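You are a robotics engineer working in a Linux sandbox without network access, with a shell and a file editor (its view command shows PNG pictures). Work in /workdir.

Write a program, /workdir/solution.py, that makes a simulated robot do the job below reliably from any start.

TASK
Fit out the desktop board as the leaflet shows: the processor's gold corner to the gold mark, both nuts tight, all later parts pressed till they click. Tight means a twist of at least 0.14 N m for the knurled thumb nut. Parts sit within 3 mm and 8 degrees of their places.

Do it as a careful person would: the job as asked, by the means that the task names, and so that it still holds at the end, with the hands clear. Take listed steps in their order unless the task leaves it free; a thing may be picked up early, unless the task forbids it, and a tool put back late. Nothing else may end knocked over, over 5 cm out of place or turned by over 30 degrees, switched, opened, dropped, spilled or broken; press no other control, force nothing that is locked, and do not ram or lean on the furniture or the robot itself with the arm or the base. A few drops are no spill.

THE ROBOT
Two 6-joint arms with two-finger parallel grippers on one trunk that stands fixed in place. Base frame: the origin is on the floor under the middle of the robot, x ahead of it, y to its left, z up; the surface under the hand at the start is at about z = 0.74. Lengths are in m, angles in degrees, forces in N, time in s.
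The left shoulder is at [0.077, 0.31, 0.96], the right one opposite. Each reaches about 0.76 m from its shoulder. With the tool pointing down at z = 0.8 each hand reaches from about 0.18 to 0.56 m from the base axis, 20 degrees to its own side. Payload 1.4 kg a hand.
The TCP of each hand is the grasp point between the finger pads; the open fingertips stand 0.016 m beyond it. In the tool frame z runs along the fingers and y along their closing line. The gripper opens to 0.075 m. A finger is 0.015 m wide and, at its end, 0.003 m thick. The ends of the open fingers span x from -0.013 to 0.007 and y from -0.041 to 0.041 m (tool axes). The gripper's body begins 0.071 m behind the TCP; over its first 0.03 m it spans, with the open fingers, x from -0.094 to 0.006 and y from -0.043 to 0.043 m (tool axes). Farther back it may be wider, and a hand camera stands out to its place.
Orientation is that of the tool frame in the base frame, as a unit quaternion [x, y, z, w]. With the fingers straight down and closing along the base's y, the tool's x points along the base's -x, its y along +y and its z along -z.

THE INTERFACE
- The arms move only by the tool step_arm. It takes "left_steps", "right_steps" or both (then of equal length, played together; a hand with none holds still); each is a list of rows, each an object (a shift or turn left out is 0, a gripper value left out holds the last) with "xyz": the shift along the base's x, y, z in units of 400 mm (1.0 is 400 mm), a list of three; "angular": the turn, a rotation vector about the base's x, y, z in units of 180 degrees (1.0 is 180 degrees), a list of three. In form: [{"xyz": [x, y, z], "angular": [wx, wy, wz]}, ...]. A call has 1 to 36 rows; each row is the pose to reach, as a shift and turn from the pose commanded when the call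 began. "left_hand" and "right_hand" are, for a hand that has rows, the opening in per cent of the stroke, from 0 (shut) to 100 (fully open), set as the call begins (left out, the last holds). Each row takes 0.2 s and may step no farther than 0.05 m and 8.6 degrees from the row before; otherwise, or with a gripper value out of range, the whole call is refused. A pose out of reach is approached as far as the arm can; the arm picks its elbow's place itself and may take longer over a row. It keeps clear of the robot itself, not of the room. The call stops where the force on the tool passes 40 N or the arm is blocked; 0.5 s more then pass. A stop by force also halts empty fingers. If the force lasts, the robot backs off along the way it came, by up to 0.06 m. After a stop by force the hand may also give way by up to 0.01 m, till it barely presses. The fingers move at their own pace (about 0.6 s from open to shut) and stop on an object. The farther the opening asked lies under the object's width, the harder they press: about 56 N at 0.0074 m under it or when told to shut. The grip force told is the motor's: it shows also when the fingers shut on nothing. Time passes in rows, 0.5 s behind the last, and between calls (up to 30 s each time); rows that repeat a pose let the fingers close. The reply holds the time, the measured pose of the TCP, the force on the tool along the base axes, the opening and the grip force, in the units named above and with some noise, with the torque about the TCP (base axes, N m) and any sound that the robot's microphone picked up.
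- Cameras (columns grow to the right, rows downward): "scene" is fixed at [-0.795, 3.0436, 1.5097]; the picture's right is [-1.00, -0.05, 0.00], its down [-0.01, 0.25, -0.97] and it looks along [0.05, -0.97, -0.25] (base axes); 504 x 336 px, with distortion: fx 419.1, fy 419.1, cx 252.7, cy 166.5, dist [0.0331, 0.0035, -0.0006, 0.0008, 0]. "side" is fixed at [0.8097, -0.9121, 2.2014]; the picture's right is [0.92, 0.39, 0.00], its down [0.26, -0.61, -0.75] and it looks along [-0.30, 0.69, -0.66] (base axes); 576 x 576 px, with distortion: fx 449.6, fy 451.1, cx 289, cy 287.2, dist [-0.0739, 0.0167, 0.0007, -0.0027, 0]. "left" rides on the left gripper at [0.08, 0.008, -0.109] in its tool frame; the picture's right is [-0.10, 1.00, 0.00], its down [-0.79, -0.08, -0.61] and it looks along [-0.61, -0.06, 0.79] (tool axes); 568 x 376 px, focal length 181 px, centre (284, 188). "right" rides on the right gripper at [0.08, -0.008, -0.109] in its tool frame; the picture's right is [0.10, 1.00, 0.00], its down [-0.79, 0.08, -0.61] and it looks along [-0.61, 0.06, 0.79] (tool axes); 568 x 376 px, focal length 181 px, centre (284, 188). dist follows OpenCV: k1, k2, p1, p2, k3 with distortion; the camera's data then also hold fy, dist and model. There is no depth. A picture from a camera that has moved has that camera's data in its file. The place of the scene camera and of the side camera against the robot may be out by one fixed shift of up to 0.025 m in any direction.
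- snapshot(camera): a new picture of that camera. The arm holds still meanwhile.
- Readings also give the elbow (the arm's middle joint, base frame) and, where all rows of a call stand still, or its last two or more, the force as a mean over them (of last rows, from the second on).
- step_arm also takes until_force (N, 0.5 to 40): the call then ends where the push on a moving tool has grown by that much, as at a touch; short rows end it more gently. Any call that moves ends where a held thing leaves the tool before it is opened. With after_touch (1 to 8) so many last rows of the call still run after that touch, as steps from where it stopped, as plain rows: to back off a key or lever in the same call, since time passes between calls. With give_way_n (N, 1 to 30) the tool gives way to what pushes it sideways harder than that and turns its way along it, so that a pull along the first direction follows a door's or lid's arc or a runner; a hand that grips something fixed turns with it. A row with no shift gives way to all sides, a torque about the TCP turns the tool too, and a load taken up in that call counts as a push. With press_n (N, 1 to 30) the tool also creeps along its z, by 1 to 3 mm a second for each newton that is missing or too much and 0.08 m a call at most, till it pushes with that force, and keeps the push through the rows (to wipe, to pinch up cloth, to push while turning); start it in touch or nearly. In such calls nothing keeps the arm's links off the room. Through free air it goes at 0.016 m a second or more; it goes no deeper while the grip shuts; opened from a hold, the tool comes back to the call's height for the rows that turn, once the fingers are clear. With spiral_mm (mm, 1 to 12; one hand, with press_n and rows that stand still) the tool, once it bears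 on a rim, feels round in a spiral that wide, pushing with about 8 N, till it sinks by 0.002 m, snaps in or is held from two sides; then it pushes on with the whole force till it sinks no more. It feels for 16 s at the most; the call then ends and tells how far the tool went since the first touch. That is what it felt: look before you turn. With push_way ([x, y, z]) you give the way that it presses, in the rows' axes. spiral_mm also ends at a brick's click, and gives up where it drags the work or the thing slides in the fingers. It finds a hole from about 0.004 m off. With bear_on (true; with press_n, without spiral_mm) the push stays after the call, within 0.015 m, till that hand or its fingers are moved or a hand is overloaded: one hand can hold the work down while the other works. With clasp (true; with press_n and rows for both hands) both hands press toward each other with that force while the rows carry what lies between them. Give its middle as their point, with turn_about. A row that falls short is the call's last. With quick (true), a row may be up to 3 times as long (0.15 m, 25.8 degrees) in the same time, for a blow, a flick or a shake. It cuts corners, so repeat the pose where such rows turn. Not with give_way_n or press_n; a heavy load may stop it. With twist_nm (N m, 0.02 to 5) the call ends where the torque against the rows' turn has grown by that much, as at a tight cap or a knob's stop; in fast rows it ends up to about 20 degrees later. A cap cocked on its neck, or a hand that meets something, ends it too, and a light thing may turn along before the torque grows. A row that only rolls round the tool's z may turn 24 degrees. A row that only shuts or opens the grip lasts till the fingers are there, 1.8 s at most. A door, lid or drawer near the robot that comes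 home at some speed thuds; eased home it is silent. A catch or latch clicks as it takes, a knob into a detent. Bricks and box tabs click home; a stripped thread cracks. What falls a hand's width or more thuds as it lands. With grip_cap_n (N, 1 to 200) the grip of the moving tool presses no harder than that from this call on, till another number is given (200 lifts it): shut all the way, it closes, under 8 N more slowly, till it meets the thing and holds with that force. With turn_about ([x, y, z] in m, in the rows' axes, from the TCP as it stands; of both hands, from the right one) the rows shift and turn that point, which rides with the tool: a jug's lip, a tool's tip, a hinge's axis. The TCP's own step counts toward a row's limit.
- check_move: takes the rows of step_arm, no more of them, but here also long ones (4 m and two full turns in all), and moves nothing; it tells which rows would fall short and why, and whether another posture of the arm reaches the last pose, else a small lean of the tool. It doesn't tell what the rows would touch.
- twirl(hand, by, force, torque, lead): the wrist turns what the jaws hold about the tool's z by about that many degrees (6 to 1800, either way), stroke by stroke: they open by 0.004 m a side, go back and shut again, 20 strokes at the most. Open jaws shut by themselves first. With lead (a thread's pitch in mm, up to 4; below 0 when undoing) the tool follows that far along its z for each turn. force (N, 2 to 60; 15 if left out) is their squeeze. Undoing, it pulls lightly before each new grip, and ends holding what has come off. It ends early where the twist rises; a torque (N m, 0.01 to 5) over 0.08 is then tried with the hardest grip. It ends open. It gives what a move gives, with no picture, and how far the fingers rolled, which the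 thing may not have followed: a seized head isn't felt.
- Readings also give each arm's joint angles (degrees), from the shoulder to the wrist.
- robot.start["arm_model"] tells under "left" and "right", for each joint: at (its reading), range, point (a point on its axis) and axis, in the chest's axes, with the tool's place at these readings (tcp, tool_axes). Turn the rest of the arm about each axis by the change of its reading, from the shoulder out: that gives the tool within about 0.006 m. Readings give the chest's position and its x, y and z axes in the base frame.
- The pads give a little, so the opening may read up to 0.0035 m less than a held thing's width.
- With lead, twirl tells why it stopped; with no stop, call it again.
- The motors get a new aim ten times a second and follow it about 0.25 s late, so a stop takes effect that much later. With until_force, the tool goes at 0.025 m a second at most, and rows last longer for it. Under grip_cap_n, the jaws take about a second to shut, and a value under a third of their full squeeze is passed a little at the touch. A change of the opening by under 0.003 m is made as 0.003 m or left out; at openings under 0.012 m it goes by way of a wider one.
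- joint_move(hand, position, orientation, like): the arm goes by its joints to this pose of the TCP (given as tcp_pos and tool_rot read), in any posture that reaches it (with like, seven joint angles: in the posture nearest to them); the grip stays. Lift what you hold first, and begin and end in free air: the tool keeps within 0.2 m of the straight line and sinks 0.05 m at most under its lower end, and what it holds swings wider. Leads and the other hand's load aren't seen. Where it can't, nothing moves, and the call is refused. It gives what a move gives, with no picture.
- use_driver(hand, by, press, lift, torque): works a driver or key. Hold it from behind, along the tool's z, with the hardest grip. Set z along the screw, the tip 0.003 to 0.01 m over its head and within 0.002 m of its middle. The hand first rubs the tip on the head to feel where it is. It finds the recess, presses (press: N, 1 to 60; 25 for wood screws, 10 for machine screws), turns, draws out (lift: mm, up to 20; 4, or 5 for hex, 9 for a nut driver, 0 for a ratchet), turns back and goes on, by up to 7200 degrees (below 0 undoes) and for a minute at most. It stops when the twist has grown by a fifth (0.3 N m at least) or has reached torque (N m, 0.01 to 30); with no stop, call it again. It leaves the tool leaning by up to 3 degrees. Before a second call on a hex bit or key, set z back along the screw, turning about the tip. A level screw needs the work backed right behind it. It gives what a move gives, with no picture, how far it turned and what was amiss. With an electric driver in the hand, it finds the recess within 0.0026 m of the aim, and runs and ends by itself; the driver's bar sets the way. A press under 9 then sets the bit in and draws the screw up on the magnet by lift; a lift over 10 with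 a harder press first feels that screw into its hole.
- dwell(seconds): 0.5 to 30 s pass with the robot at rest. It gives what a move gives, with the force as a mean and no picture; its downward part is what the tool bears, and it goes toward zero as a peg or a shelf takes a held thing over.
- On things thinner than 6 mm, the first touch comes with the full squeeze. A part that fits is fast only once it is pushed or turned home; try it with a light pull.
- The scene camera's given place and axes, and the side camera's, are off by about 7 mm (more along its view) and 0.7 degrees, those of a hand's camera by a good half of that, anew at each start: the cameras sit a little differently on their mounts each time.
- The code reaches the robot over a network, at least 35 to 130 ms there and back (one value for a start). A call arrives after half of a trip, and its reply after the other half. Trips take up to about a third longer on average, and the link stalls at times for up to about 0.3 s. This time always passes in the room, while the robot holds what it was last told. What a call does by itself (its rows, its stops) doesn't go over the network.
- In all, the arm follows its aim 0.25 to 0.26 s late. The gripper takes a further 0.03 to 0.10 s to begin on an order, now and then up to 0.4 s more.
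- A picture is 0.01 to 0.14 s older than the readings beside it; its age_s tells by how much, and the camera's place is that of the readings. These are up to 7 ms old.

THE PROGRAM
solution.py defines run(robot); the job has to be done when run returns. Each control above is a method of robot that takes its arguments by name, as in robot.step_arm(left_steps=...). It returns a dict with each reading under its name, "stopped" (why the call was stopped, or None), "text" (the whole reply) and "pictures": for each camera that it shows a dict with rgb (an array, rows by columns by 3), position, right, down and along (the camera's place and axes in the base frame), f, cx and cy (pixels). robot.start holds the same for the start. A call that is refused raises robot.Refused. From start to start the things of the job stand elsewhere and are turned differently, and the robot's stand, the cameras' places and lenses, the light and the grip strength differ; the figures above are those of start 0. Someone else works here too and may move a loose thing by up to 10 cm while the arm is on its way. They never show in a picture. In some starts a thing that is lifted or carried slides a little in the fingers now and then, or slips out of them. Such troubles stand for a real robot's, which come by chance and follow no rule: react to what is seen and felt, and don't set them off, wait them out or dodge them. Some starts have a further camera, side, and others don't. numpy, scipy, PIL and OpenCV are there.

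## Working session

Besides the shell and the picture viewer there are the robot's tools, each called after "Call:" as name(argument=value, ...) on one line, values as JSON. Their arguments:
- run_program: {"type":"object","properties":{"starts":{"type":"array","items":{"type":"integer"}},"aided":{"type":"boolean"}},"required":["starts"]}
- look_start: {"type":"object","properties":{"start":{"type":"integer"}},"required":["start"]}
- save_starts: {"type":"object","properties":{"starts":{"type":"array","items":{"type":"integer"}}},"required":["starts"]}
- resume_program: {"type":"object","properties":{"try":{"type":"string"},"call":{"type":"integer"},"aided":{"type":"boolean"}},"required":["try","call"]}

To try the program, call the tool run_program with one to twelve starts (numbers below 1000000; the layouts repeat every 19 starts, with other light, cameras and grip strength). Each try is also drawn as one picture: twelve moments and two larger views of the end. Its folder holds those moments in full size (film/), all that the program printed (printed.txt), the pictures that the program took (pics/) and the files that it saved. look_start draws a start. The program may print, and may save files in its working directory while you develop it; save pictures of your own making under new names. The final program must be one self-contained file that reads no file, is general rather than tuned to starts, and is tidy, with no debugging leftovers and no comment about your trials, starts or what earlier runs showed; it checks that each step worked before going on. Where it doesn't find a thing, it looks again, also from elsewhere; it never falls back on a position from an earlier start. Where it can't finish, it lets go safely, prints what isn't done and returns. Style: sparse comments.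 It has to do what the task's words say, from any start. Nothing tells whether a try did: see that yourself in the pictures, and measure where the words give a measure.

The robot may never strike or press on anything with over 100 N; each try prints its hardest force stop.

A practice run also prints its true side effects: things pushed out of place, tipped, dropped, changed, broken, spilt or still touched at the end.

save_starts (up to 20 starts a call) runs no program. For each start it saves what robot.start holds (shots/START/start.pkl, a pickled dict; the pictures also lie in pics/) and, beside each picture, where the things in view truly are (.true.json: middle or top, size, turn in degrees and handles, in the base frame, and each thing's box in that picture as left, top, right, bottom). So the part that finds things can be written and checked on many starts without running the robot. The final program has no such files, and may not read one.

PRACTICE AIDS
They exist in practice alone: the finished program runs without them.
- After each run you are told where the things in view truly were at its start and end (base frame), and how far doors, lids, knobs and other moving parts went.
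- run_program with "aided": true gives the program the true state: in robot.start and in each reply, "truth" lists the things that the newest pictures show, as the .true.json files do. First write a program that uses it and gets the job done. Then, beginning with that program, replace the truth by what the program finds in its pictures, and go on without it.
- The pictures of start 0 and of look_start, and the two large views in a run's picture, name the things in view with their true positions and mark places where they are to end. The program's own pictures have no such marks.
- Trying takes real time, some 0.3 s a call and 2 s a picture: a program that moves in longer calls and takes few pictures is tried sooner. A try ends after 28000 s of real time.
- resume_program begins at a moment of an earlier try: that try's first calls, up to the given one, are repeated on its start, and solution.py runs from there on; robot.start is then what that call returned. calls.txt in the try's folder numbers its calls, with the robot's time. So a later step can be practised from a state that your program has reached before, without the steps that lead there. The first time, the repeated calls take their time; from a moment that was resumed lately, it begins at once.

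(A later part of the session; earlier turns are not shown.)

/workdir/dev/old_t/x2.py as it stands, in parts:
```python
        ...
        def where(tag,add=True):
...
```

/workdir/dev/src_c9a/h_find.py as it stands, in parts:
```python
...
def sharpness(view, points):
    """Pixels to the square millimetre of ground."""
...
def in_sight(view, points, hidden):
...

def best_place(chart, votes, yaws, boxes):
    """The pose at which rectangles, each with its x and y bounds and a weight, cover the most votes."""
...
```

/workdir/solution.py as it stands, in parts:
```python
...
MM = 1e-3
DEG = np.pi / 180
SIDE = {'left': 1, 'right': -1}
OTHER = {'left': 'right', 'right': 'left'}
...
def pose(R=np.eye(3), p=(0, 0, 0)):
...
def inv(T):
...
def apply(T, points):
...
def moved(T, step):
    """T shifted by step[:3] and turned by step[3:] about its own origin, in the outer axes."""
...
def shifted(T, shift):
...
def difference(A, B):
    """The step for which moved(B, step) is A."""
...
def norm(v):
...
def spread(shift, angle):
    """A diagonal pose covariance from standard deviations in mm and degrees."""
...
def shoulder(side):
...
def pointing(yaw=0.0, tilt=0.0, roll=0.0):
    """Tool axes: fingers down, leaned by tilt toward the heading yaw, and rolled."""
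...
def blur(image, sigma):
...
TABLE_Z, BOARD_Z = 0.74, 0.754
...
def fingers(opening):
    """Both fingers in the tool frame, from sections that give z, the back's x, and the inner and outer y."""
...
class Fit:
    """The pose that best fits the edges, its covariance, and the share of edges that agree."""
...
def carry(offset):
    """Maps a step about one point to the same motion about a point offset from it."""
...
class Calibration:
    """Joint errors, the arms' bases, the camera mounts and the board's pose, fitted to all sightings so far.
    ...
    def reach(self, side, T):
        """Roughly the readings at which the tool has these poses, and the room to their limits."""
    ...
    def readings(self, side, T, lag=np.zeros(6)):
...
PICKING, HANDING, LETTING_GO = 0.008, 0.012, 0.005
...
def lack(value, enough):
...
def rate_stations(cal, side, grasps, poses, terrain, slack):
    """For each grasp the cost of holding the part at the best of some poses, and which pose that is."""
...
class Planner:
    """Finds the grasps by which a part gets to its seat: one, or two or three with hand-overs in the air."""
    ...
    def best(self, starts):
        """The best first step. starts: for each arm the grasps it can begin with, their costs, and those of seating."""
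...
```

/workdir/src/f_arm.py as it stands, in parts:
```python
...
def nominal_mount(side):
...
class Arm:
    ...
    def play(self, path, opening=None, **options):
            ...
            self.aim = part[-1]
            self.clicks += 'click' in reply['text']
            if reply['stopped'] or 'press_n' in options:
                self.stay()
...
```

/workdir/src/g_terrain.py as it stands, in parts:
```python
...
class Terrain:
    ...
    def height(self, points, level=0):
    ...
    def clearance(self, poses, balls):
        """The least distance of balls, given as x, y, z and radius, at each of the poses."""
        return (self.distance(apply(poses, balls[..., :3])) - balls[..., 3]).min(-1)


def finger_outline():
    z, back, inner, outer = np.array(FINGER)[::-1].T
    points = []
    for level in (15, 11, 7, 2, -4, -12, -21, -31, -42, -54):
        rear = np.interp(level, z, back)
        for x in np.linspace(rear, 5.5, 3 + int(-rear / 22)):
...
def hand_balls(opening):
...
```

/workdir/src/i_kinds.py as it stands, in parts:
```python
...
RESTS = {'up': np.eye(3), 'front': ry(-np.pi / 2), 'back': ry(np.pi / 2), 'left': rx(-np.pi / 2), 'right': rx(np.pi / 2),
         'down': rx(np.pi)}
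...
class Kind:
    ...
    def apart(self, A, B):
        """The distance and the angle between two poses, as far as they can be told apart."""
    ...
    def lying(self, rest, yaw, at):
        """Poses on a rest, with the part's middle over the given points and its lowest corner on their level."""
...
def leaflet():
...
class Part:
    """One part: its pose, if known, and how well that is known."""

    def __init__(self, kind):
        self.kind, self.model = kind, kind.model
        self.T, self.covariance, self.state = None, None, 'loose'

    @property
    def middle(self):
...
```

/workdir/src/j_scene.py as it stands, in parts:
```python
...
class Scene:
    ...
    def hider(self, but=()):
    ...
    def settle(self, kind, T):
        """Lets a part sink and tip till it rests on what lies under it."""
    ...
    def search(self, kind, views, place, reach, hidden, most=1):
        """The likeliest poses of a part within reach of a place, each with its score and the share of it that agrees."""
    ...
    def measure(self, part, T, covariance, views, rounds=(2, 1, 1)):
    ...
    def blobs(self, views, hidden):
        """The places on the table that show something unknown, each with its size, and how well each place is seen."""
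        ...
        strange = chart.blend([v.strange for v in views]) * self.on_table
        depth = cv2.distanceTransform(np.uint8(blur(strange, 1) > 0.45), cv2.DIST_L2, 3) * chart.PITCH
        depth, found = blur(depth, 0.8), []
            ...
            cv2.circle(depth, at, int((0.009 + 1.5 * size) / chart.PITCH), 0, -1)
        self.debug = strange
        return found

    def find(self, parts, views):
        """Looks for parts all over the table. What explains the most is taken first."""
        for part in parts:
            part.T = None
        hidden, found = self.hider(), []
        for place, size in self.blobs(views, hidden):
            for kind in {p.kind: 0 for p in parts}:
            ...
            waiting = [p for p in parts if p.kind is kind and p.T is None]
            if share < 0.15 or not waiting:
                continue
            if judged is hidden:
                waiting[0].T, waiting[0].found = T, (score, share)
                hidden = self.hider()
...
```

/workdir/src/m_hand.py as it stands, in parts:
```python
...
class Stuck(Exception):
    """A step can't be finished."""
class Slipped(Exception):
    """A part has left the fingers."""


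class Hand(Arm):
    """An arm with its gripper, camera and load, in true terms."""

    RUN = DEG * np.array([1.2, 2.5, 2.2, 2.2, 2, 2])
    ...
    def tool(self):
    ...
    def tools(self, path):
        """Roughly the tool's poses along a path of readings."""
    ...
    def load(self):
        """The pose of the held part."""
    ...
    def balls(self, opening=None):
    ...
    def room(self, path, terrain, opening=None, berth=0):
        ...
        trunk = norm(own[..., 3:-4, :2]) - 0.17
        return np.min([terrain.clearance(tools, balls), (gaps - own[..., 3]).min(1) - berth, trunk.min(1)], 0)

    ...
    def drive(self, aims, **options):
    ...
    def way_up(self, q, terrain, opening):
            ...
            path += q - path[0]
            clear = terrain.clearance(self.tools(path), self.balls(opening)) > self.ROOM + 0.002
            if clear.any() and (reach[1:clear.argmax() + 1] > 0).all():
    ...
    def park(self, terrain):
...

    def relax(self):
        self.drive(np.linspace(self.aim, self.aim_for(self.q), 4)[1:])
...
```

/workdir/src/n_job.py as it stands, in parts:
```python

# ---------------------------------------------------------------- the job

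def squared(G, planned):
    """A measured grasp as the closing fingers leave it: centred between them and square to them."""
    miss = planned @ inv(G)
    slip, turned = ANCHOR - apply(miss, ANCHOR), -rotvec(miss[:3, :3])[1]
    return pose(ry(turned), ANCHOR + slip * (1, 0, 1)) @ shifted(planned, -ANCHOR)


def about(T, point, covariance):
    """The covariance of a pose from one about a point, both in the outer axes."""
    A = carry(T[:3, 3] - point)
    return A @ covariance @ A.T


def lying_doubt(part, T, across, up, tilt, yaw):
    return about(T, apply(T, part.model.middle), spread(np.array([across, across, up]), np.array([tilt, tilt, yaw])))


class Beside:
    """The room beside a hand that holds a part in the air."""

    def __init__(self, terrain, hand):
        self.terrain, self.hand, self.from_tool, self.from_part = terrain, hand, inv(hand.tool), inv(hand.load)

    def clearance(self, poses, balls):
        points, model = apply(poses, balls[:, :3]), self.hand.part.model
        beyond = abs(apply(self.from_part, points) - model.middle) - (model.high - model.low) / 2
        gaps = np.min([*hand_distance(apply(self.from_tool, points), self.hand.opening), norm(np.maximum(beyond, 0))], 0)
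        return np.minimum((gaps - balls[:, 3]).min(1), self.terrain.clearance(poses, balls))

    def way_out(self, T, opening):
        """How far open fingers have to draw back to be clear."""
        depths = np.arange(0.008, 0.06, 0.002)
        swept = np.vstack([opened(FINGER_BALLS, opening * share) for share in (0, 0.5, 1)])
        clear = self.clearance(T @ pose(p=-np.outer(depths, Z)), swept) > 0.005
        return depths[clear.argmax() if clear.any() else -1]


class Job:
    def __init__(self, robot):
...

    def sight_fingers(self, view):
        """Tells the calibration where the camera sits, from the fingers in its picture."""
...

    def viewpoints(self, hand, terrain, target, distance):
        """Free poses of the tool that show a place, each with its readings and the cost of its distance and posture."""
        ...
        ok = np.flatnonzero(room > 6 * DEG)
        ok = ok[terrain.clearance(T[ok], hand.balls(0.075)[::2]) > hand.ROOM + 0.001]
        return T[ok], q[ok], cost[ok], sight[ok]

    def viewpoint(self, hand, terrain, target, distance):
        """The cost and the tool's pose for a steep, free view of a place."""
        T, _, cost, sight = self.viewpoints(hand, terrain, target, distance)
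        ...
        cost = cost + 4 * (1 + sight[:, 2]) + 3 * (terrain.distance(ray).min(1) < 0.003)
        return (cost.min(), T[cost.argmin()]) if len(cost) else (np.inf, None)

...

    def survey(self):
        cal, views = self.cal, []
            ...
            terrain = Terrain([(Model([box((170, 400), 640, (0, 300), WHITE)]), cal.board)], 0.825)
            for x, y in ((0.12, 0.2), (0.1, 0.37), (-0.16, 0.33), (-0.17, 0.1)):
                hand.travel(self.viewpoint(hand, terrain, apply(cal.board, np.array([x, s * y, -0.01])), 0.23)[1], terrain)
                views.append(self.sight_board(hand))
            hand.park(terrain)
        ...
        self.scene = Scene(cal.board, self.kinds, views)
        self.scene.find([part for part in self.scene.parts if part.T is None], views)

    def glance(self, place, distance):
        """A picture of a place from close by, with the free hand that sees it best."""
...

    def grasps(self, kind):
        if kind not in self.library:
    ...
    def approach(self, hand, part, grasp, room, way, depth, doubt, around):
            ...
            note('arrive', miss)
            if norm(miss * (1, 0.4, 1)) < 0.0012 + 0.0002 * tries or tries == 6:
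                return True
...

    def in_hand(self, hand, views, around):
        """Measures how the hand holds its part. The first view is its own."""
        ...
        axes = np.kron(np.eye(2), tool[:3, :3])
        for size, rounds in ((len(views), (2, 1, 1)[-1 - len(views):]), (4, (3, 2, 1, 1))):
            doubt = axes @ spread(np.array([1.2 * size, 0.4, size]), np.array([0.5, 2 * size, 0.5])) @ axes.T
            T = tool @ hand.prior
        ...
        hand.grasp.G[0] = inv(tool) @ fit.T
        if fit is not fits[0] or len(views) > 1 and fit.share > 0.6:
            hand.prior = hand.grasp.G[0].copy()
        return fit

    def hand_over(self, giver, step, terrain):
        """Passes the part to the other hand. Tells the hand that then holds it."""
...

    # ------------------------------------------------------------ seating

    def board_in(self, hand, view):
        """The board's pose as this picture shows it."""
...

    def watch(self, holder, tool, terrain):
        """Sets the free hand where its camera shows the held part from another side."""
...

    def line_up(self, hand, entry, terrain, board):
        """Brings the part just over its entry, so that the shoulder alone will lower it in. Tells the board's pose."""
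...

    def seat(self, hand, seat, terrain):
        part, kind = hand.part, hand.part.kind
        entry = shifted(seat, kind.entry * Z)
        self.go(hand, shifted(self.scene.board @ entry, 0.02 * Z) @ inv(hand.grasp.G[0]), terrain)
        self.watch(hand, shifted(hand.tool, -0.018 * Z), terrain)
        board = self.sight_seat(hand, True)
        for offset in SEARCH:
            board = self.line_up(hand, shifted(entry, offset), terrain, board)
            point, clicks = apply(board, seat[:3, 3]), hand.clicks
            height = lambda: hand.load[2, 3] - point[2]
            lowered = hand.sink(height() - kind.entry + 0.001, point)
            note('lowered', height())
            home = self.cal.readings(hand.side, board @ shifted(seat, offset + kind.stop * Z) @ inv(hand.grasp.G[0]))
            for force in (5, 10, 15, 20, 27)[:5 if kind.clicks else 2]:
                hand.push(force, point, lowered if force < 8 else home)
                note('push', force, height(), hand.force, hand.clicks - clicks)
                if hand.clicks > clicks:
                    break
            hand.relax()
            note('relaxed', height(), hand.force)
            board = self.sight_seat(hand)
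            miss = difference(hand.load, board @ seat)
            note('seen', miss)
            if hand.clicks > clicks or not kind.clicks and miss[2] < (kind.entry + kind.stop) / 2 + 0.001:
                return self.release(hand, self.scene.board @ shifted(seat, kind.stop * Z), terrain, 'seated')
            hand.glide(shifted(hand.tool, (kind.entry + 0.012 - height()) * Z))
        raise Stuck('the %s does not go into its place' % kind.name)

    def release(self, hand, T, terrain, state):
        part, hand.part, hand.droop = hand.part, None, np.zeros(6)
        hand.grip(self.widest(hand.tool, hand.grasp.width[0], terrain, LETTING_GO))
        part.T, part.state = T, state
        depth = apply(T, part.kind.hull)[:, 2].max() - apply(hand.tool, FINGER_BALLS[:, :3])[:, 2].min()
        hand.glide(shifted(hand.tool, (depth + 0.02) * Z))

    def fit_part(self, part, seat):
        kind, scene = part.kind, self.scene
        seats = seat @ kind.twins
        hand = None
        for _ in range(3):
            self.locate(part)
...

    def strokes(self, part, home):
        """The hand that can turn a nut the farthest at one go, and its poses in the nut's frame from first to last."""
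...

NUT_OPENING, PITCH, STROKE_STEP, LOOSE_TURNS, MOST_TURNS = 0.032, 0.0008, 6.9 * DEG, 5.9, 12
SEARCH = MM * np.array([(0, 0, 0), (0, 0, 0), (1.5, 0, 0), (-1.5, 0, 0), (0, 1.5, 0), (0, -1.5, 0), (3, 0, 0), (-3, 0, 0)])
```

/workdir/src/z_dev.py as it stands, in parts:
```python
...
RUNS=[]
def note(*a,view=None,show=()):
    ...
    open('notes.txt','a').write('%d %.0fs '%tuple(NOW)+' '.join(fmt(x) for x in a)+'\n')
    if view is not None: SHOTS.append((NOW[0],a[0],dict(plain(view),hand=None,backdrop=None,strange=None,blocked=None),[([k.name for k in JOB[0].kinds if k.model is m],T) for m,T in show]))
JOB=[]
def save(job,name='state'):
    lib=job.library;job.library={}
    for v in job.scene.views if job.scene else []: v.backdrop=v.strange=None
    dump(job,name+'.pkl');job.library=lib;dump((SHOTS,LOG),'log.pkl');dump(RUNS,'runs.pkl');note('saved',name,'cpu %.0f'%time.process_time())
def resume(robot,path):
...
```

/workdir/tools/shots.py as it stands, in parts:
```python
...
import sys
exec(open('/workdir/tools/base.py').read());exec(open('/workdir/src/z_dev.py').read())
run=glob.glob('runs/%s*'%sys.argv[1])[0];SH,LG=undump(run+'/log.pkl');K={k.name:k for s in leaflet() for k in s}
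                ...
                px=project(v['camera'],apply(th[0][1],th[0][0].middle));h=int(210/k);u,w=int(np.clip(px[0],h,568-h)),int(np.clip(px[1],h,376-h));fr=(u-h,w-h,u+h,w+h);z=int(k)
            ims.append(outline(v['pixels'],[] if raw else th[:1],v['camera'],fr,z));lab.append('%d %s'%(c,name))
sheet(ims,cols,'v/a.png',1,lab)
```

```bash
cd /workdir && cp -r src dev/src_c10a && python - <<'E'
s=open('src/n_job.py').read()
def cut(a,b): return s[s.index(a):s.index(b)]
eyes='''

# ---------------------------------------------------------------- looking

def about(T, point, covariance):
    """The covariance of a pose from one about a point, both in the outer axes."""
    A = carry(T[:3, 3] - point)
    return A @ covariance @ A.T


def lying_doubt(part, T, across, up, tilt, yaw):
    return about(T, apply(T, part.model.middle), spread(np.array([across, across, up]), np.array([tilt, tilt, yaw])))


class Lookout:
    """Both hands as carriers of cameras."""

    def __init__(self, robot):
        self.cal = Calibration({side: nominal_mount(side) for side in SIDE})
        self.hands = {side: Hand(robot, side, self.cal) for side in SIDE}
        for side, hand in self.hands.items():
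            hand.other = self.hands[OTHER[side]]
        self.steps, self.scene, self.watching = leaflet(), None, None
        self.kinds = [kind for step in self.steps for kind in step]

    def go(self, hand, T, terrain, opening=None):
        hand.other.park(terrain)
        hand.travel(T, terrain, opening)

'''+cut('    def sight_fingers(','    def viewpoints(')+cut('    def board_in(','    def watch(')+cut('    def viewpoints(','    def survey(')+'''    def table_places(self, side):
        return apply(self.cal.board, np.array([(0.12, 0.2, 0), (0.1, 0.37, 0), (-0.16, 0.33, 0), (-0.17, 0.1, 0)]) * (1, SIDE[side], 1))

'''+cut('    def survey(','    def glance(').replace('''            for x, y in ((0.12, 0.2), (0.1, 0.37), (-0.16, 0.33), (-0.17, 0.1)):
                hand.travel(self.viewpoint(hand, terrain, apply(cal.board, np.array([x, s * y, -0.01])), 0.23)[1], terrain)
''','''            for place in self.table_places(side):
                hand.travel(self.viewpoint(hand, terrain, place, 0.22)[1], terrain)
''').replace('''        self.scene.find([part for part in self.scene.parts if part.T is None], views)
''','''        self.take_stock(views)

    def take_stock(self, views):
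        """Finds all loose parts anew, with closer looks at what is in doubt or was out of sight."""
        scene, visited = self.scene, [np.zeros(3)]
        loose = [part for part in scene.parts if part.state == 'loose']
        for rounds in range(3):
            scene.find(loose, views)
            places = [part.middle for part in loose if part.T is not None and part.trust < 0.45]
            if any(part.trust < 0.3 for part in loose):
                places += scene.unexplained(views)
            before = len(views)
            note('stock', ' '.join('%s(%d,%d)%.2f' % (p.kind.name[:6], *p.middle[:2] * 1e3, p.trust) if p.T is not None else p.kind.name + '?' for p in loose))
            for place in sorted(places, key=lambda p: p[1])[:10 * (rounds < 2)]:
                if norm(np.array(visited) - place).min() > 0.045:
                    visited.append(place)
                    views = views + self.glance(place, 0.16)
            if len(views) == before:
                break
''')+'''    def glance(self, place, distance, unlike=None):
        """A picture of a place from close by, with the free hand that sees it best, as a list of one or none."""
        terrain = self.scene.terrain()
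        (_, T), hand = min(((self.viewpoint(hand, terrain, place, distance, unlike), hand) for hand in self.hands.values()
                            if hand.part is None), key=lambda o: o[0][0] + norm(place - shoulder(o[1].side)))
        if T is None:
            return []
        self.go(hand, T, terrain, 0.075)
        return [self.look(hand)]

    def examine(self, part, views):
        """Sets the part's pose from close pictures. Tells whether it is there."""
        scene, kind = self.scene, part.kind
        if part.state != 'loose':
            doubt = lying_doubt(part, part.T, *((3, 0.7, 0.5, 2) if part.state == 'home' else (3, 2, 5, 5)))
            fits = [(scene.measure(part, part.T, doubt, views), 1)]
        else:
            found = scene.search(kind, views, part.middle, 0.006 + 0.15 * kind.radius, scene.hider([part]), 4)
            poses = [(scene.settle(kind, T), share) for T, _, share in found if share > max(0.15, found[0][2] - 0.25)]
            fits = [(scene.measure(part, T, lying_doubt(part, T, 3, 0.7, 1.5, 6), views), share) for T, share in poses]
        fits.sort(key=lambda f: -f[0].share - 0.5 * f[1])
        note('examine', kind.name, [(f.share, f.count, share) for f, share in fits], fits and fits[0][0].T, view=views[-1], show=[(part.model, f.T) for f, _ in fits])
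        if not fits or fits[0][0].share < 0.45:
            return False
        part.T = fits[0][0].T
        return True

    def locate(self, part):
        """Sets the part's pose from close by. Where it isn't found, the search goes wider and wider."""
        scene, views, wider = self.scene, [], 0
        for _ in range(9):
            if part.T is not None:
                place, distance = part.middle, 0.125 + 0.7 * part.kind.radius
                close = self.glance(place, distance)
                scene.review(close, part)
                if close and self.examine(part, close):
                    return
                again = self.glance(place, distance, close[0].camera if close else None)
                if again and self.examine(part, again):
                    return
                part.lose(place)
                views += close + again
            elif wider == 0 and part.last is not None:
                wider, views = 1, views + self.glance(part.last, 0.26)
            elif wider == 1:
                wider = 2
                for shift in 0.08 * np.array([X, Y, -X, -Y]):
                    views += self.glance(part.last + shift, 0.2)
            else:
                self.take_stock([view for side in SIDE for place in self.table_places(side) for view in self.glance(place, 0.22)])
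                views, wider = [], wider + 2
                if wider > 6:
                    break
            if part.T is None and views:
                scene.find([p for p in scene.parts if p.T is None], views)
                note('refind', part.T)
        raise Stuck('the %s was not found' % part.kind.name)

'''+cut('    def in_hand(','    def hand_over(').replace('''        if fit is not fits[0] or len(views) > 1 and fit.share > 0.6:
            hand.prior = hand.grasp.G[0].copy()
''','''        if fit is not fits[0] and fit.share > 0.6:
            hand.prior = hand.grasp.G[0].copy()
''').replace("((len(views), (2, 1, 1)[-1 - len(views):]), (4, (3, 2, 1, 1)))","((len(views), (2, 1, 1)[-1 - len(views):]), (5, (3, 2, 1, 1)))").replace("np.array([0.5, 2 * size, 0.5])","np.array([0.5, max(1.5, 2 * size - 3), 0.5])")+cut('    def watch(','    def line_up(')
eyes=eyes.replace('''    def viewpoint(self, hand, terrain, target, distance):
        """The cost and the tool's pose for a steep, free view of a place."""''','''    def viewpoint(self, hand, terrain, target, distance, unlike=None):
        """The cost and the tool's pose for a steep, free view of a place, which may have to be unlike another camera's."""''').replace('''        return (cost.min(), T[cost.argmin()]) if len(cost)''','''        if unlike is not None:
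            cost += 3 * lack(norm(target - sight * distance - unlike[:3, 3]), distance)
        return (cost.min(), T[cost.argmin()]) if len(cost)''').replace("ok = ok[terrain.clearance(T[ok], hand.balls(0.075)[::2]) > hand.ROOM + 0.001]","ok = ok[terrain.headroom(T[ok], hand.balls(0.075)[::2]) > hand.ROOM + 0.001]")
open('src/n_look.py','w').write(eyes.rstrip()+'\n')

pick='''

# ---------------------------------------------------------------- taking hold

'''+cut('def squared(','def about(')+cut('class Beside:','class Job:')+'''class Handler(Lookout):
    """Picks parts up, passes them from hand to hand and lays them down."""

    library = {}

'''+cut('    def grasps(','    def in_hand(').replace("0.0012 + 0.0002 * tries","0.0015 + 0.0003 * tries")+cut('    def hand_over(','    # ------------------------------------------------------------ seating')+cut('    def release(','    def fit_part(')+'''    def lay_down(self, hand):
        """Puts the held part on a free place of the mat."""
        scene, kind, terrain = self.scene, hand.part.kind, self.scene.terrain()
        spots = apply(scene.board, np.array(list(itertools.product(*[np.arange(*b, 0.025) for b in scene.mat.T], [0]))))
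        spots[:, 2] = TABLE_Z
        spots = spots[(terrain.height(spots, -2) < TABLE_Z + 0.001) & (norm(spots - shoulder(hand.side)) < 0.65)]
        for rests in (kind.rests, RESTS):
            poses = np.vstack([kind.lying(rest, np.arange(12)[:, None] * 30 * DEG, spots).reshape(-1, 4, 4) for rest in rests])
            outline = apply(poses, kind.hull[::3])
            poses = poses[terrain.height(outline, 4).max(1) < TABLE_Z + 0.001]
            cost, at = rate_stations(self.cal, hand.side, hand.grasp, shifted(poses, 0.002 * Z), terrain, LETTING_GO)
            if np.isfinite(cost[0]):
                T = poses[at[0]]
                self.go(hand, shifted(T, 0.002 * Z) @ inv(hand.grasp.G[0]), terrain)
                hand.sink(hand.load[2, 3] - T[2, 3] + 0.001, T[:3, 3])
                return self.release(hand, T, terrain, 'loose')
        raise Stuck('there is no place to lay the %s down' % kind.name)
'''
open('src/o_pick.py','w').write(pick)

seat='''

# ---------------------------------------------------------------- seating

SEARCH = MM * np.array([(0, 0, 0)] * 2 + [(r * np.cos(a), r * np.sin(a), 0) for r, a in zip(
    0.6 * np.sqrt(np.arange(2, 24)), np.arange(22) * 137.5 * DEG)])
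TIP = np.array([-0.75, 0, 14.6]) * MM
NUT_OPENING, PITCH, STROKE_STEP, LOOSE_TURNS, MOST_TURNS = 0.032, 0.0008, 6.9 * DEG, 5.9, 12


class Fitter(Handler):
    """Sets parts into their seats, presses them home and turns the nuts."""

'''+cut('    def line_up(','    def seat(')+'''    def seat(self, hand, seat, terrain):
        """Sets the held part into a seat, which is given in the board's frame, and lets go."""
        part, kind = hand.part, hand.part.kind
        entry, stop = shifted(seat, kind.entry * Z), shifted(seat, kind.stop * Z)
        self.go(hand, shifted(self.scene.board @ entry, 0.02 * Z) @ inv(hand.grasp.G[0]), terrain)
        self.watch(hand, shifted(hand.tool, -0.018 * Z), terrain)
        board = self.sight_seat(hand, True)
        for offset in SEARCH:
            board = self.line_up(hand, shifted(entry, offset), terrain, board)
            point, clicks = apply(board, seat[:3, 3]), hand.clicks
            home = self.cal.readings(hand.side, board @ shifted(stop, offset) @ inv(hand.grasp.G[0]))
            hand.push(5, point, hand.sink(hand.load[2, 3] - point[2] - kind.entry + 0.001, point))
            hand.push(10, point, home)
            felt = hand.load[2, 3] - point[2] + 0.0023
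            seen = self.sight_seat(hand)
            miss = difference(hand.load, seen @ seat)
            note('peck', offset, felt, miss, hand.force)
            inside = (felt + miss[2]) / 2 < (kind.entry + kind.stop) / 2 + 0.0005
            if inside and kind.clicks:
                hand.press(point, home, clicks)
            hand.relax()
            if inside and kind.clicks and hand.clicks == clicks:
                seen = self.sight_seat(hand)
                miss = difference(hand.load, seen @ seat)
                inside = miss[2] < kind.entry - 0.0007 and norm(miss[:2]) < 0.002
                note('no click', miss, inside)
            if inside or hand.clicks > clicks:
                part.fast = hand.clicks > clicks
                return self.release(hand, self.scene.board @ stop, terrain, 'seated')
            hand.glide(shifted(hand.tool, (point[2] + kind.entry + 0.01 - hand.load[2, 3]) * Z))
        raise Stuck('the %s does not go into its place' % kind.name)

    def sits(self, hand, part):
        """Looks whether a part that was let go sits in its seat."""
        scene, view = self.scene, hand.look()
        fit = self.board_in(hand, view)
        board = fit.T if fit.share > 0.5 else scene.board
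        shift = board @ inv(scene.board)
        around = [(model, shift @ T) for model, T in scene.around([part])]
        T, views = shift @ part.T, [view] + self.side_views(hand, board)
        fit = max((Fit(part.model, T, lying_doubt(part, T, size, size, 2 * size, 2 * size), views, lambda v: v.hand + around, rounds)
                   for size, rounds in ((1, (1, 1)), (4, (3, 2, 1, 1)))), key=lambda f: f.share - 30 * norm(f.T[:3, 3] - T[:3, 3]))
        distance, angle = part.kind.apart(fit.T, T)
        for view in views: note('sits', fit.share, difference(fit.T, T), view=view, show=[(part.model, fit.T)])
        if fit.share > 0.45 and distance < 0.0022 and angle < 4 * DEG:
            return True
        part.T, part.state = inv(shift) @ fit.T, 'astray'
        return False

    def press_home(self, part):
        """Presses on a part with the shut fingers till it clicks."""
        terrain, found = self.scene.terrain(), []
        top = part.T[:3, 3].copy()
        top[2] = terrain.height(top, 2)
        yaw, tilt, roll = [g.ravel() * DEG for g in np.meshgrid(np.arange(-30, 31, 15), np.arange(-20, 56, 5), np.arange(-90, 91, 30))]
        for hand in self.hands.values():
            R = pointing(np.arctan2(*(top - shoulder(hand.side))[1::-1]) + yaw, tilt, roll)
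            T = pose(R, top - R @ TIP + abs(R[:, 2, :2]) @ (0.00625, 0.0027)[:, None] * Z)
            room = np.minimum(*[self.cal.reach(hand.side, shifted(T, rise * Z))[1] for rise in (0, 0.02)])
            free = terrain.clearance(shifted(T, 0.005 * Z), hand_balls(0)[12:])
            cost = np.where((room > DEG) & (free > 0.003), 2 * lack(room, 12 * DEG) + 2 * lack(free, 0.008), np.inf)
            cost += abs(tilt) + 0.3 * abs(roll) + abs(yaw * tilt) + 2 * norm(top - shoulder(hand.side))
            found.append((cost.min(), hand, T[cost.argmin()]))
        cost, hand, T = min(found, key=lambda f: f[0])
        if not np.isfinite(cost):
            raise Stuck('the %s is out of reach for a press' % part.kind.name)
        self.go(hand, shifted(T, 0.02 * Z), terrain, 0)
        fit, clicks = self.board_in(hand, self.look(hand)), hand.clicks
        if fit.share > 0.5:
            T = fit.T @ inv(self.scene.board) @ T
        for tries in range(4):
            hand.run_in(shifted(T, 0.004 * Z), terrain)
            if norm(hand.tool[:2, 3] - T[:2, 3]) < 0.0015:
                break
        point = apply(T, TIP)
        home = hand.sink(hand.tool[2, 3] - T[2, 3], point)
        hand.push(8, point, home)
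        hand.press(point, home, clicks)
        for force in (35, 42):
            if hand.clicks == clicks:
                hand.shove(force, point, home)
        hand.relax()
        hand.glide(shifted(hand.tool, 0.02 * Z))
        part.fast = hand.clicks > clicks
        note('pressed', hand.side, T, part.fast)

'''+cut('    def strokes(','NUT_OPENING, PITCH').rstrip()+'\n'
seat=seat.replace("abs(R[:, 2, :2]) @ (0.00625, 0.0027)[:, None] * Z","np.outer(abs(R[:, 2, :2]) @ (0.00625, 0.0027), Z)")
open('src/p_seat.py','w').write(seat)

job='''

# ---------------------------------------------------------------- the job

class Job(Fitter):
    def fetch(self, part, seats):
        """Picks a part up and passes it on till a hand can seat it. Tells that hand, the seat and the room there."""
        kind, scene, hand = part.kind, self.scene, None
        for _ in range(4):
            self.locate(part)
            planner = Planner(self.cal, self.grasps(kind), scene.board @ seats, scene.terrain([part]))
            hand = self.pick(part, planner)
            if hand:
                break
        else:
            raise Stuck('the %s could not be picked up' % kind.name)
        for _ in range(6):
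            self.in_hand(hand, [hand.look()], scene.around())
            for short in (0, 0.002):
                cost, twin = rate_stations(self.cal, hand.side, hand.grasp, shifted(planner.seats, short * Z), planner.terrain, LETTING_GO)
                if np.isfinite(cost[0]):
                    break
            step = planner.best({hand.side: (hand.grasp, np.zeros(1), cost + 1500 * short)})
            note('next', cost, short, step.cost, step.taker is not None)
            if step.side is None:
                break
            if step.taker is None:
                return hand, seats[twin[0]], planner.terrain
            hand = self.hand_over(hand, step, planner.terrain)
        raise Stuck('there is no way to get the %s to its place' % kind.name)

    def attempt(self, part, seat):
        """One try to bring a part into its seat and make it fast."""
        kind = part.kind
        hand, turned, terrain = self.fetch(part, seat @ kind.twins)
        self.seat(hand, turned, terrain)
        if part.fast or not self.sits(hand, part):
            return
        if kind.clicks:
            self.press_home(part)
            if not part.fast:
                part.state = 'astray'
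        elif kind.stop:
            part.seat, part.turns = seat, 0
            others = [p for p in self.scene.parts if p.kind is kind and p is not part and p.state == 'seated']
            for nut in [part] + others:
                self.screw(nut, MOST_TURNS if others else LOOSE_TURNS)

    def fit_part(self, part, seat):
        for tries in range(4):
            try:
                self.attempt(part, seat)
            except Slipped as slip:
                note('SLIP', part.kind.name, slip.hand.load)
                self.mislay(slip.hand)
            except Stuck as trouble:
                note('STUCK', str(trouble))
                holders = [hand for hand in self.hands.values() if hand.part is part]
                if holders:
                    self.lay_down(holders[0])
                if tries or not holders:
                    raise
            if part.state == 'seated':
                return
        raise Stuck('the %s does not stay in its place' % part.kind.name)

    def mislay(self, hand):
        """Gives up a part that has left the fingers."""
        part, place = hand.part, apply(hand.load, hand.part.model.middle)
        hand.part = None
        part.lose(np.r_[place[:2], TABLE_Z + 0.01])
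        hand.glide(shifted(hand.tool, 0.02 * Z))
'''
open('src/q_job.py','w').write(job)
import os;os.remove('src/n_job.py')

s=open('src/m_hand.py').read()
s=s.replace('''    """A part has left the fingers."""
''','''    """A part has left the fingers."""

    def __init__(self, hand):
        super().__init__()
        self.hand = hand
''')
s=s.replace("return np.min([terrain.clearance(tools, balls), (gaps","return np.min([terrain.headroom(tools, balls), (gaps").replace("clear = terrain.clearance(self.tools(path), self.balls(opening)) > self.ROOM + 0.002","clear = terrain.headroom(self.tools(path), self.balls(opening)) > self.ROOM + 0.002")
s=s.replace('''    def relax(self):''','''    def press(self, point, q, clicks):
        """Presses harder and harder till there has been a click."""
        for force in (16, 22, 28):
            if self.clicks == clicks:
                self.push(force, point, q)
                note('push', force, self.peak, self.clicks - clicks)

    def shove(self, force, point, q):
        """A short push, for a force that the joints aren't allowed to keep up."""
        self.push(20, point, q)
        self.drive([self.bearing(-force * Z, point, q)])
        note('shove', force, self.peak)

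    def relax(self):''')
open('src/m_hand.py','w').write(s)
s=open('src/f_arm.py').read()
s=s.replace("            self.clicks += 'click' in reply['text']\n","            self.clicks += bool(re.search('heard:.*(click|snap)', reply['text']))\n            self.peak = self.force\n")
open('src/f_arm.py','w').write(s)
s=open('src/g_terrain.py').read()
s=s.replace('''- balls[..., 3]).min(-1)

''','''- balls[..., 3]).min(-1)

    def headroom(self, poses, balls):
        """As clearance, but allowing for things that lie on the table unknown."""
        points = apply(poses, balls[..., :3])
        return (np.minimum(self.distance(points), points[..., 2] - TABLE_Z - 0.025) - balls[..., 3]).min(-1)

''',1)
open('src/g_terrain.py','w').write(s)
s=open('src/i_kinds.py').read()
s=s.replace('''    """One part: its pose, if known, and how well that is known."""''','''    """One part: its pose, if known. Its state is home, loose, held, astray on the board, or seated."""''').replace('''        self.T, self.covariance, self.state = None, None, 'loose'
''','''        self.T, self.last, self.state, self.trust, self.fast = None, None, 'loose', 0, False

    def lose(self, place):
        self.T, self.last, self.state, self.trust = None, place, 'loose', 0
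''')
open('src/i_kinds.py','w').write(s)
s=open('src/j_scene.py').read()
s=s.replace("        self.debug = strange\n        return found\n","        return found, chart\n").replace("for place, size in self.blobs(views, hidden):","for place, size in self.blobs(views, hidden)[0]:")
s=s.replace('''        for part in parts:
            part.T = None
''','''        for part in parts:
            part.T, part.trust = None, 0
''').replace("waiting[0].T, waiting[0].found = T, (score, share)","waiting[0].T, waiting[0].trust = T, share")
s=s.replace('''    def find(self, parts, views):''','''    def unexplained(self, views):
        """The places on the mat that show something unknown, or that no view shows well."""
        found, chart = self.blobs(views, self.hider())
        local = (chart.points - self.board[:3, 3]) @ self.board[:3, :2]
        free = self.terrain().height(chart.points) < TABLE_Z + 0.012
        unseen = (chart.seen < 0.08) & free & ((local > self.mat[0]) & (local < self.mat[1])).all(-1) & (abs(local) > 0.13).any(-1)
        gaps = peaks(unseen, chart, 0.007, 0.06)
        return [place for place, size in found if size > 0.004][:5] + [place for place, _ in gaps][:4]

    def review(self, views, but):
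        """Checks the loose parts that these views show well, and looks for those that have been moved."""
        moved_parts = []
        for part in self.parts:
            if views and part is not but and part.state == 'loose' and part.T is not None:
                hidden, view = self.hider([part]), views[0]
                if sharpness(view, part.middle) > 0.4 and in_sight(view, apply(part.T, part.kind.hull), hidden(view)).all():
                    if self.search(part.kind, views, part.middle, 0.006, hidden)[0][2] < 0.1:
                        moved_parts.append(part)
        for part in moved_parts:
            note('gone', part.kind.name, part.middle)
            part.lose(part.middle)
        if views and any(part.T is None for part in self.parts):
            self.find([part for part in self.parts if part.T is None], views, 0.3)

    def find(self, parts, views, least=0.15):''').replace("if share < 0.15 or not waiting","if share < least or not waiting")
a=s.index("        depth = cv2.distanceTransform(np.uint8(blur(strange");b=s.index("        return found, chart")
s=s[:a]+s[b:].replace("return found, chart","return peaks(blur(strange, 1) > 0.45, chart, 0.0022, 0.009), chart",1)
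open('src/j_scene.py','w').write(s)
s=open('src/h_find.py').read()
s=s.replace('''def best_place(''','''def peaks(mask, chart, least, apart):
    """The innermost points of the patches of a chart, each with its distance from the patch's edge."""
    depth, found = blur(cv2.distanceTransform(np.uint8(mask), cv2.DIST_L2, 3) * chart.PITCH, 0.8), []
    while len(found) < 30 and depth.max() > least:
        _, size, _, at = cv2.minMaxLoc(depth)
        found.append((chart.points[at[::-1]].astype(float), size))
        cv2.circle(depth, at, int((apart + 1.5 * size) / chart.PITCH), 0, -1)
    return found


def best_place(''')
open('src/h_find.py','w').write(s)
s=open('src/z_dev.py').read()
s+='''
def whole(job,names=None,skip=()):
    import traceback
    res=[]
    for kind in job.kinds:
        for k,seat in enumerate(kind.seats):
            part=nth(job,kind.name,k)
            if part.state=='seated' or names and kind.name not in names or kind.name in skip: continue
            note('=====',kind.name,k);t=NOW[1]
            try: job.fit_part(part,seat);res.append('%s:%d'%(kind.name[:4],NOW[1]-t))
            except Exception as e:
                note('EXC',traceback.format_exc()[-600:] if not isinstance(e,Stuck) else repr(e));res.append('%s:FAIL'%kind.name[:4].upper())
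                for h in job.hands.values():
                    if h.part is not None:
                        h.part.lose(None);h.part=None;h.grip(.075);note('DROPPED')
                if kind.name in('processor','socket frame','cooler'):
                    if kind.name=='cooler': skip=skip+('thumb nut','fan')
            save(job,'after_'+kind.name.replace(' ','_')+str(k or ''),False)
    note('RESULT',' '.join(res));save(job)
'''
s=s.replace("def save(job,name='state'):","def save(job,name='state',logs=True):").replace("    dump(job,name+'.pkl');job.library=lib;dump((SHOTS,LOG),'log.pkl');dump(RUNS,'runs.pkl');note(","    views=job.scene.views if job.scene and not logs else None\n    if views: job.scene.views=[]\n    dump(job,name+'.pkl');job.library=lib\n    if views: job.scene.views=views\n    if logs: dump((SHOTS,LOG),'log.pkl');dump(RUNS,'runs.pkl')\n    note(")
s=s.replace("SHOTS.append((NOW[0],a[0],dict(plain(view),hand=None,backdrop=None,strange=None,blocked=None),","SHOTS.append((NOW[0],a[0],dict(plain(view),hand=None,backdrop=None,strange=None,blocked=None,pixels=cv2.imencode('.jpg',view.pixels,[1,96,cv2.IMWRITE_JPEG_SAMPLING_FACTOR,cv2.IMWRITE_JPEG_SAMPLING_FACTOR_444])[1]),")
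open('src/z_dev.py','w').write(s)
s=open('tools/shots.py').read()
s=s.replace("outline(v['pixels'],","outline(v['pixels'] if v['pixels'].ndim==3 else cv2.imdecode(v['pixels'],1),")
open('tools/shots.py','w').write(s)
E
cat > x9.py <<'E'
def run(robot):
    job=begin(robot)
    guard(job,lambda:(job.survey(),save(job,'after_survey'),whole(job)))
E
./mk.sh x9.py; python -m pyflakes solution.py 2>/dev/null | head; python -c "import solution"; df -h /workdir | tail -1; du -sh runs; ls runs/031_start8 runs/031_start8/pics | head -20
```

```text
/dev/vda        252G  4.0G   78G   5% /
2.1G	runs
runs/031_start8:
after_thumb_nut.pkl
after_thumb_nut1.pkl
calls.txt
film
film.png
log.pkl
notes.txt
pics
printed.txt
runs.pkl
solution.py
state.pkl

runs/031_start8/pics:
176_right.json
176_right.png
178_right.json
178_right.png
182_right.json
```

Call:
run_program(starts=[4])

```text
start 4: the program ran to its end; ended at 3954 s after 2694 calls; force stops 17, the hardest at 56 N; side effects: none; picture: runs/032_start4/film.png
truly, at the start (base frame, m): desktop processor middle [0.328, -0.268, 0.756], turned -91.0 degrees; socket frame middle [0.334, -0.395, 0.757], turned -91.0 degrees; finned cooler middle [0.517, -0.298, 0.757], turned -89.0 degrees; knurled thumb nut middle [0.361, -0.086, 0.752], turned 55.0 degrees; knurled thumb nut middle [0.429, -0.184, 0.752], turned -23.0 degrees; cooler fan middle [0.607, -0.365, 0.747], turned 58.0 degrees; red memory stick middle [0.388, 0.341, 0.763], turned -90.0 degrees; red memory stick middle [0.388, 0.295, 0.763], turned -90.0 degrees; stick drive middle [0.408, -0.284, 0.755], turned -91.0 degrees; drive heat sink middle [0.41, -0.394, 0.758], turned -91.0 degrees; long heat sink middle [0.634, -0.234,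 0.747], turned 174.0 degrees; long heat sink middle [0.29, 0.264, 0.75], turned -82.0 degrees; square heat sink middle [0.497, 0.352, 0.752], turned -13.0 degrees; clock cell middle [0.542, 0.179, 0.755], turned -90.0 degrees; twin fan video card middle [0.601, 0.261, 0.781], turned -90.0 degrees; fast network card middle [0.321, 0.142, 0.745], turned -165.0 degrees
truly, at the end (base frame, m): 
solution.py:1217: RuntimeWarning: invalid value encountered in arccos
  return norm(apply(A, self.model.middle) - apply(B, self.model.middle)), np.arccos(min(cosine, 1))
```

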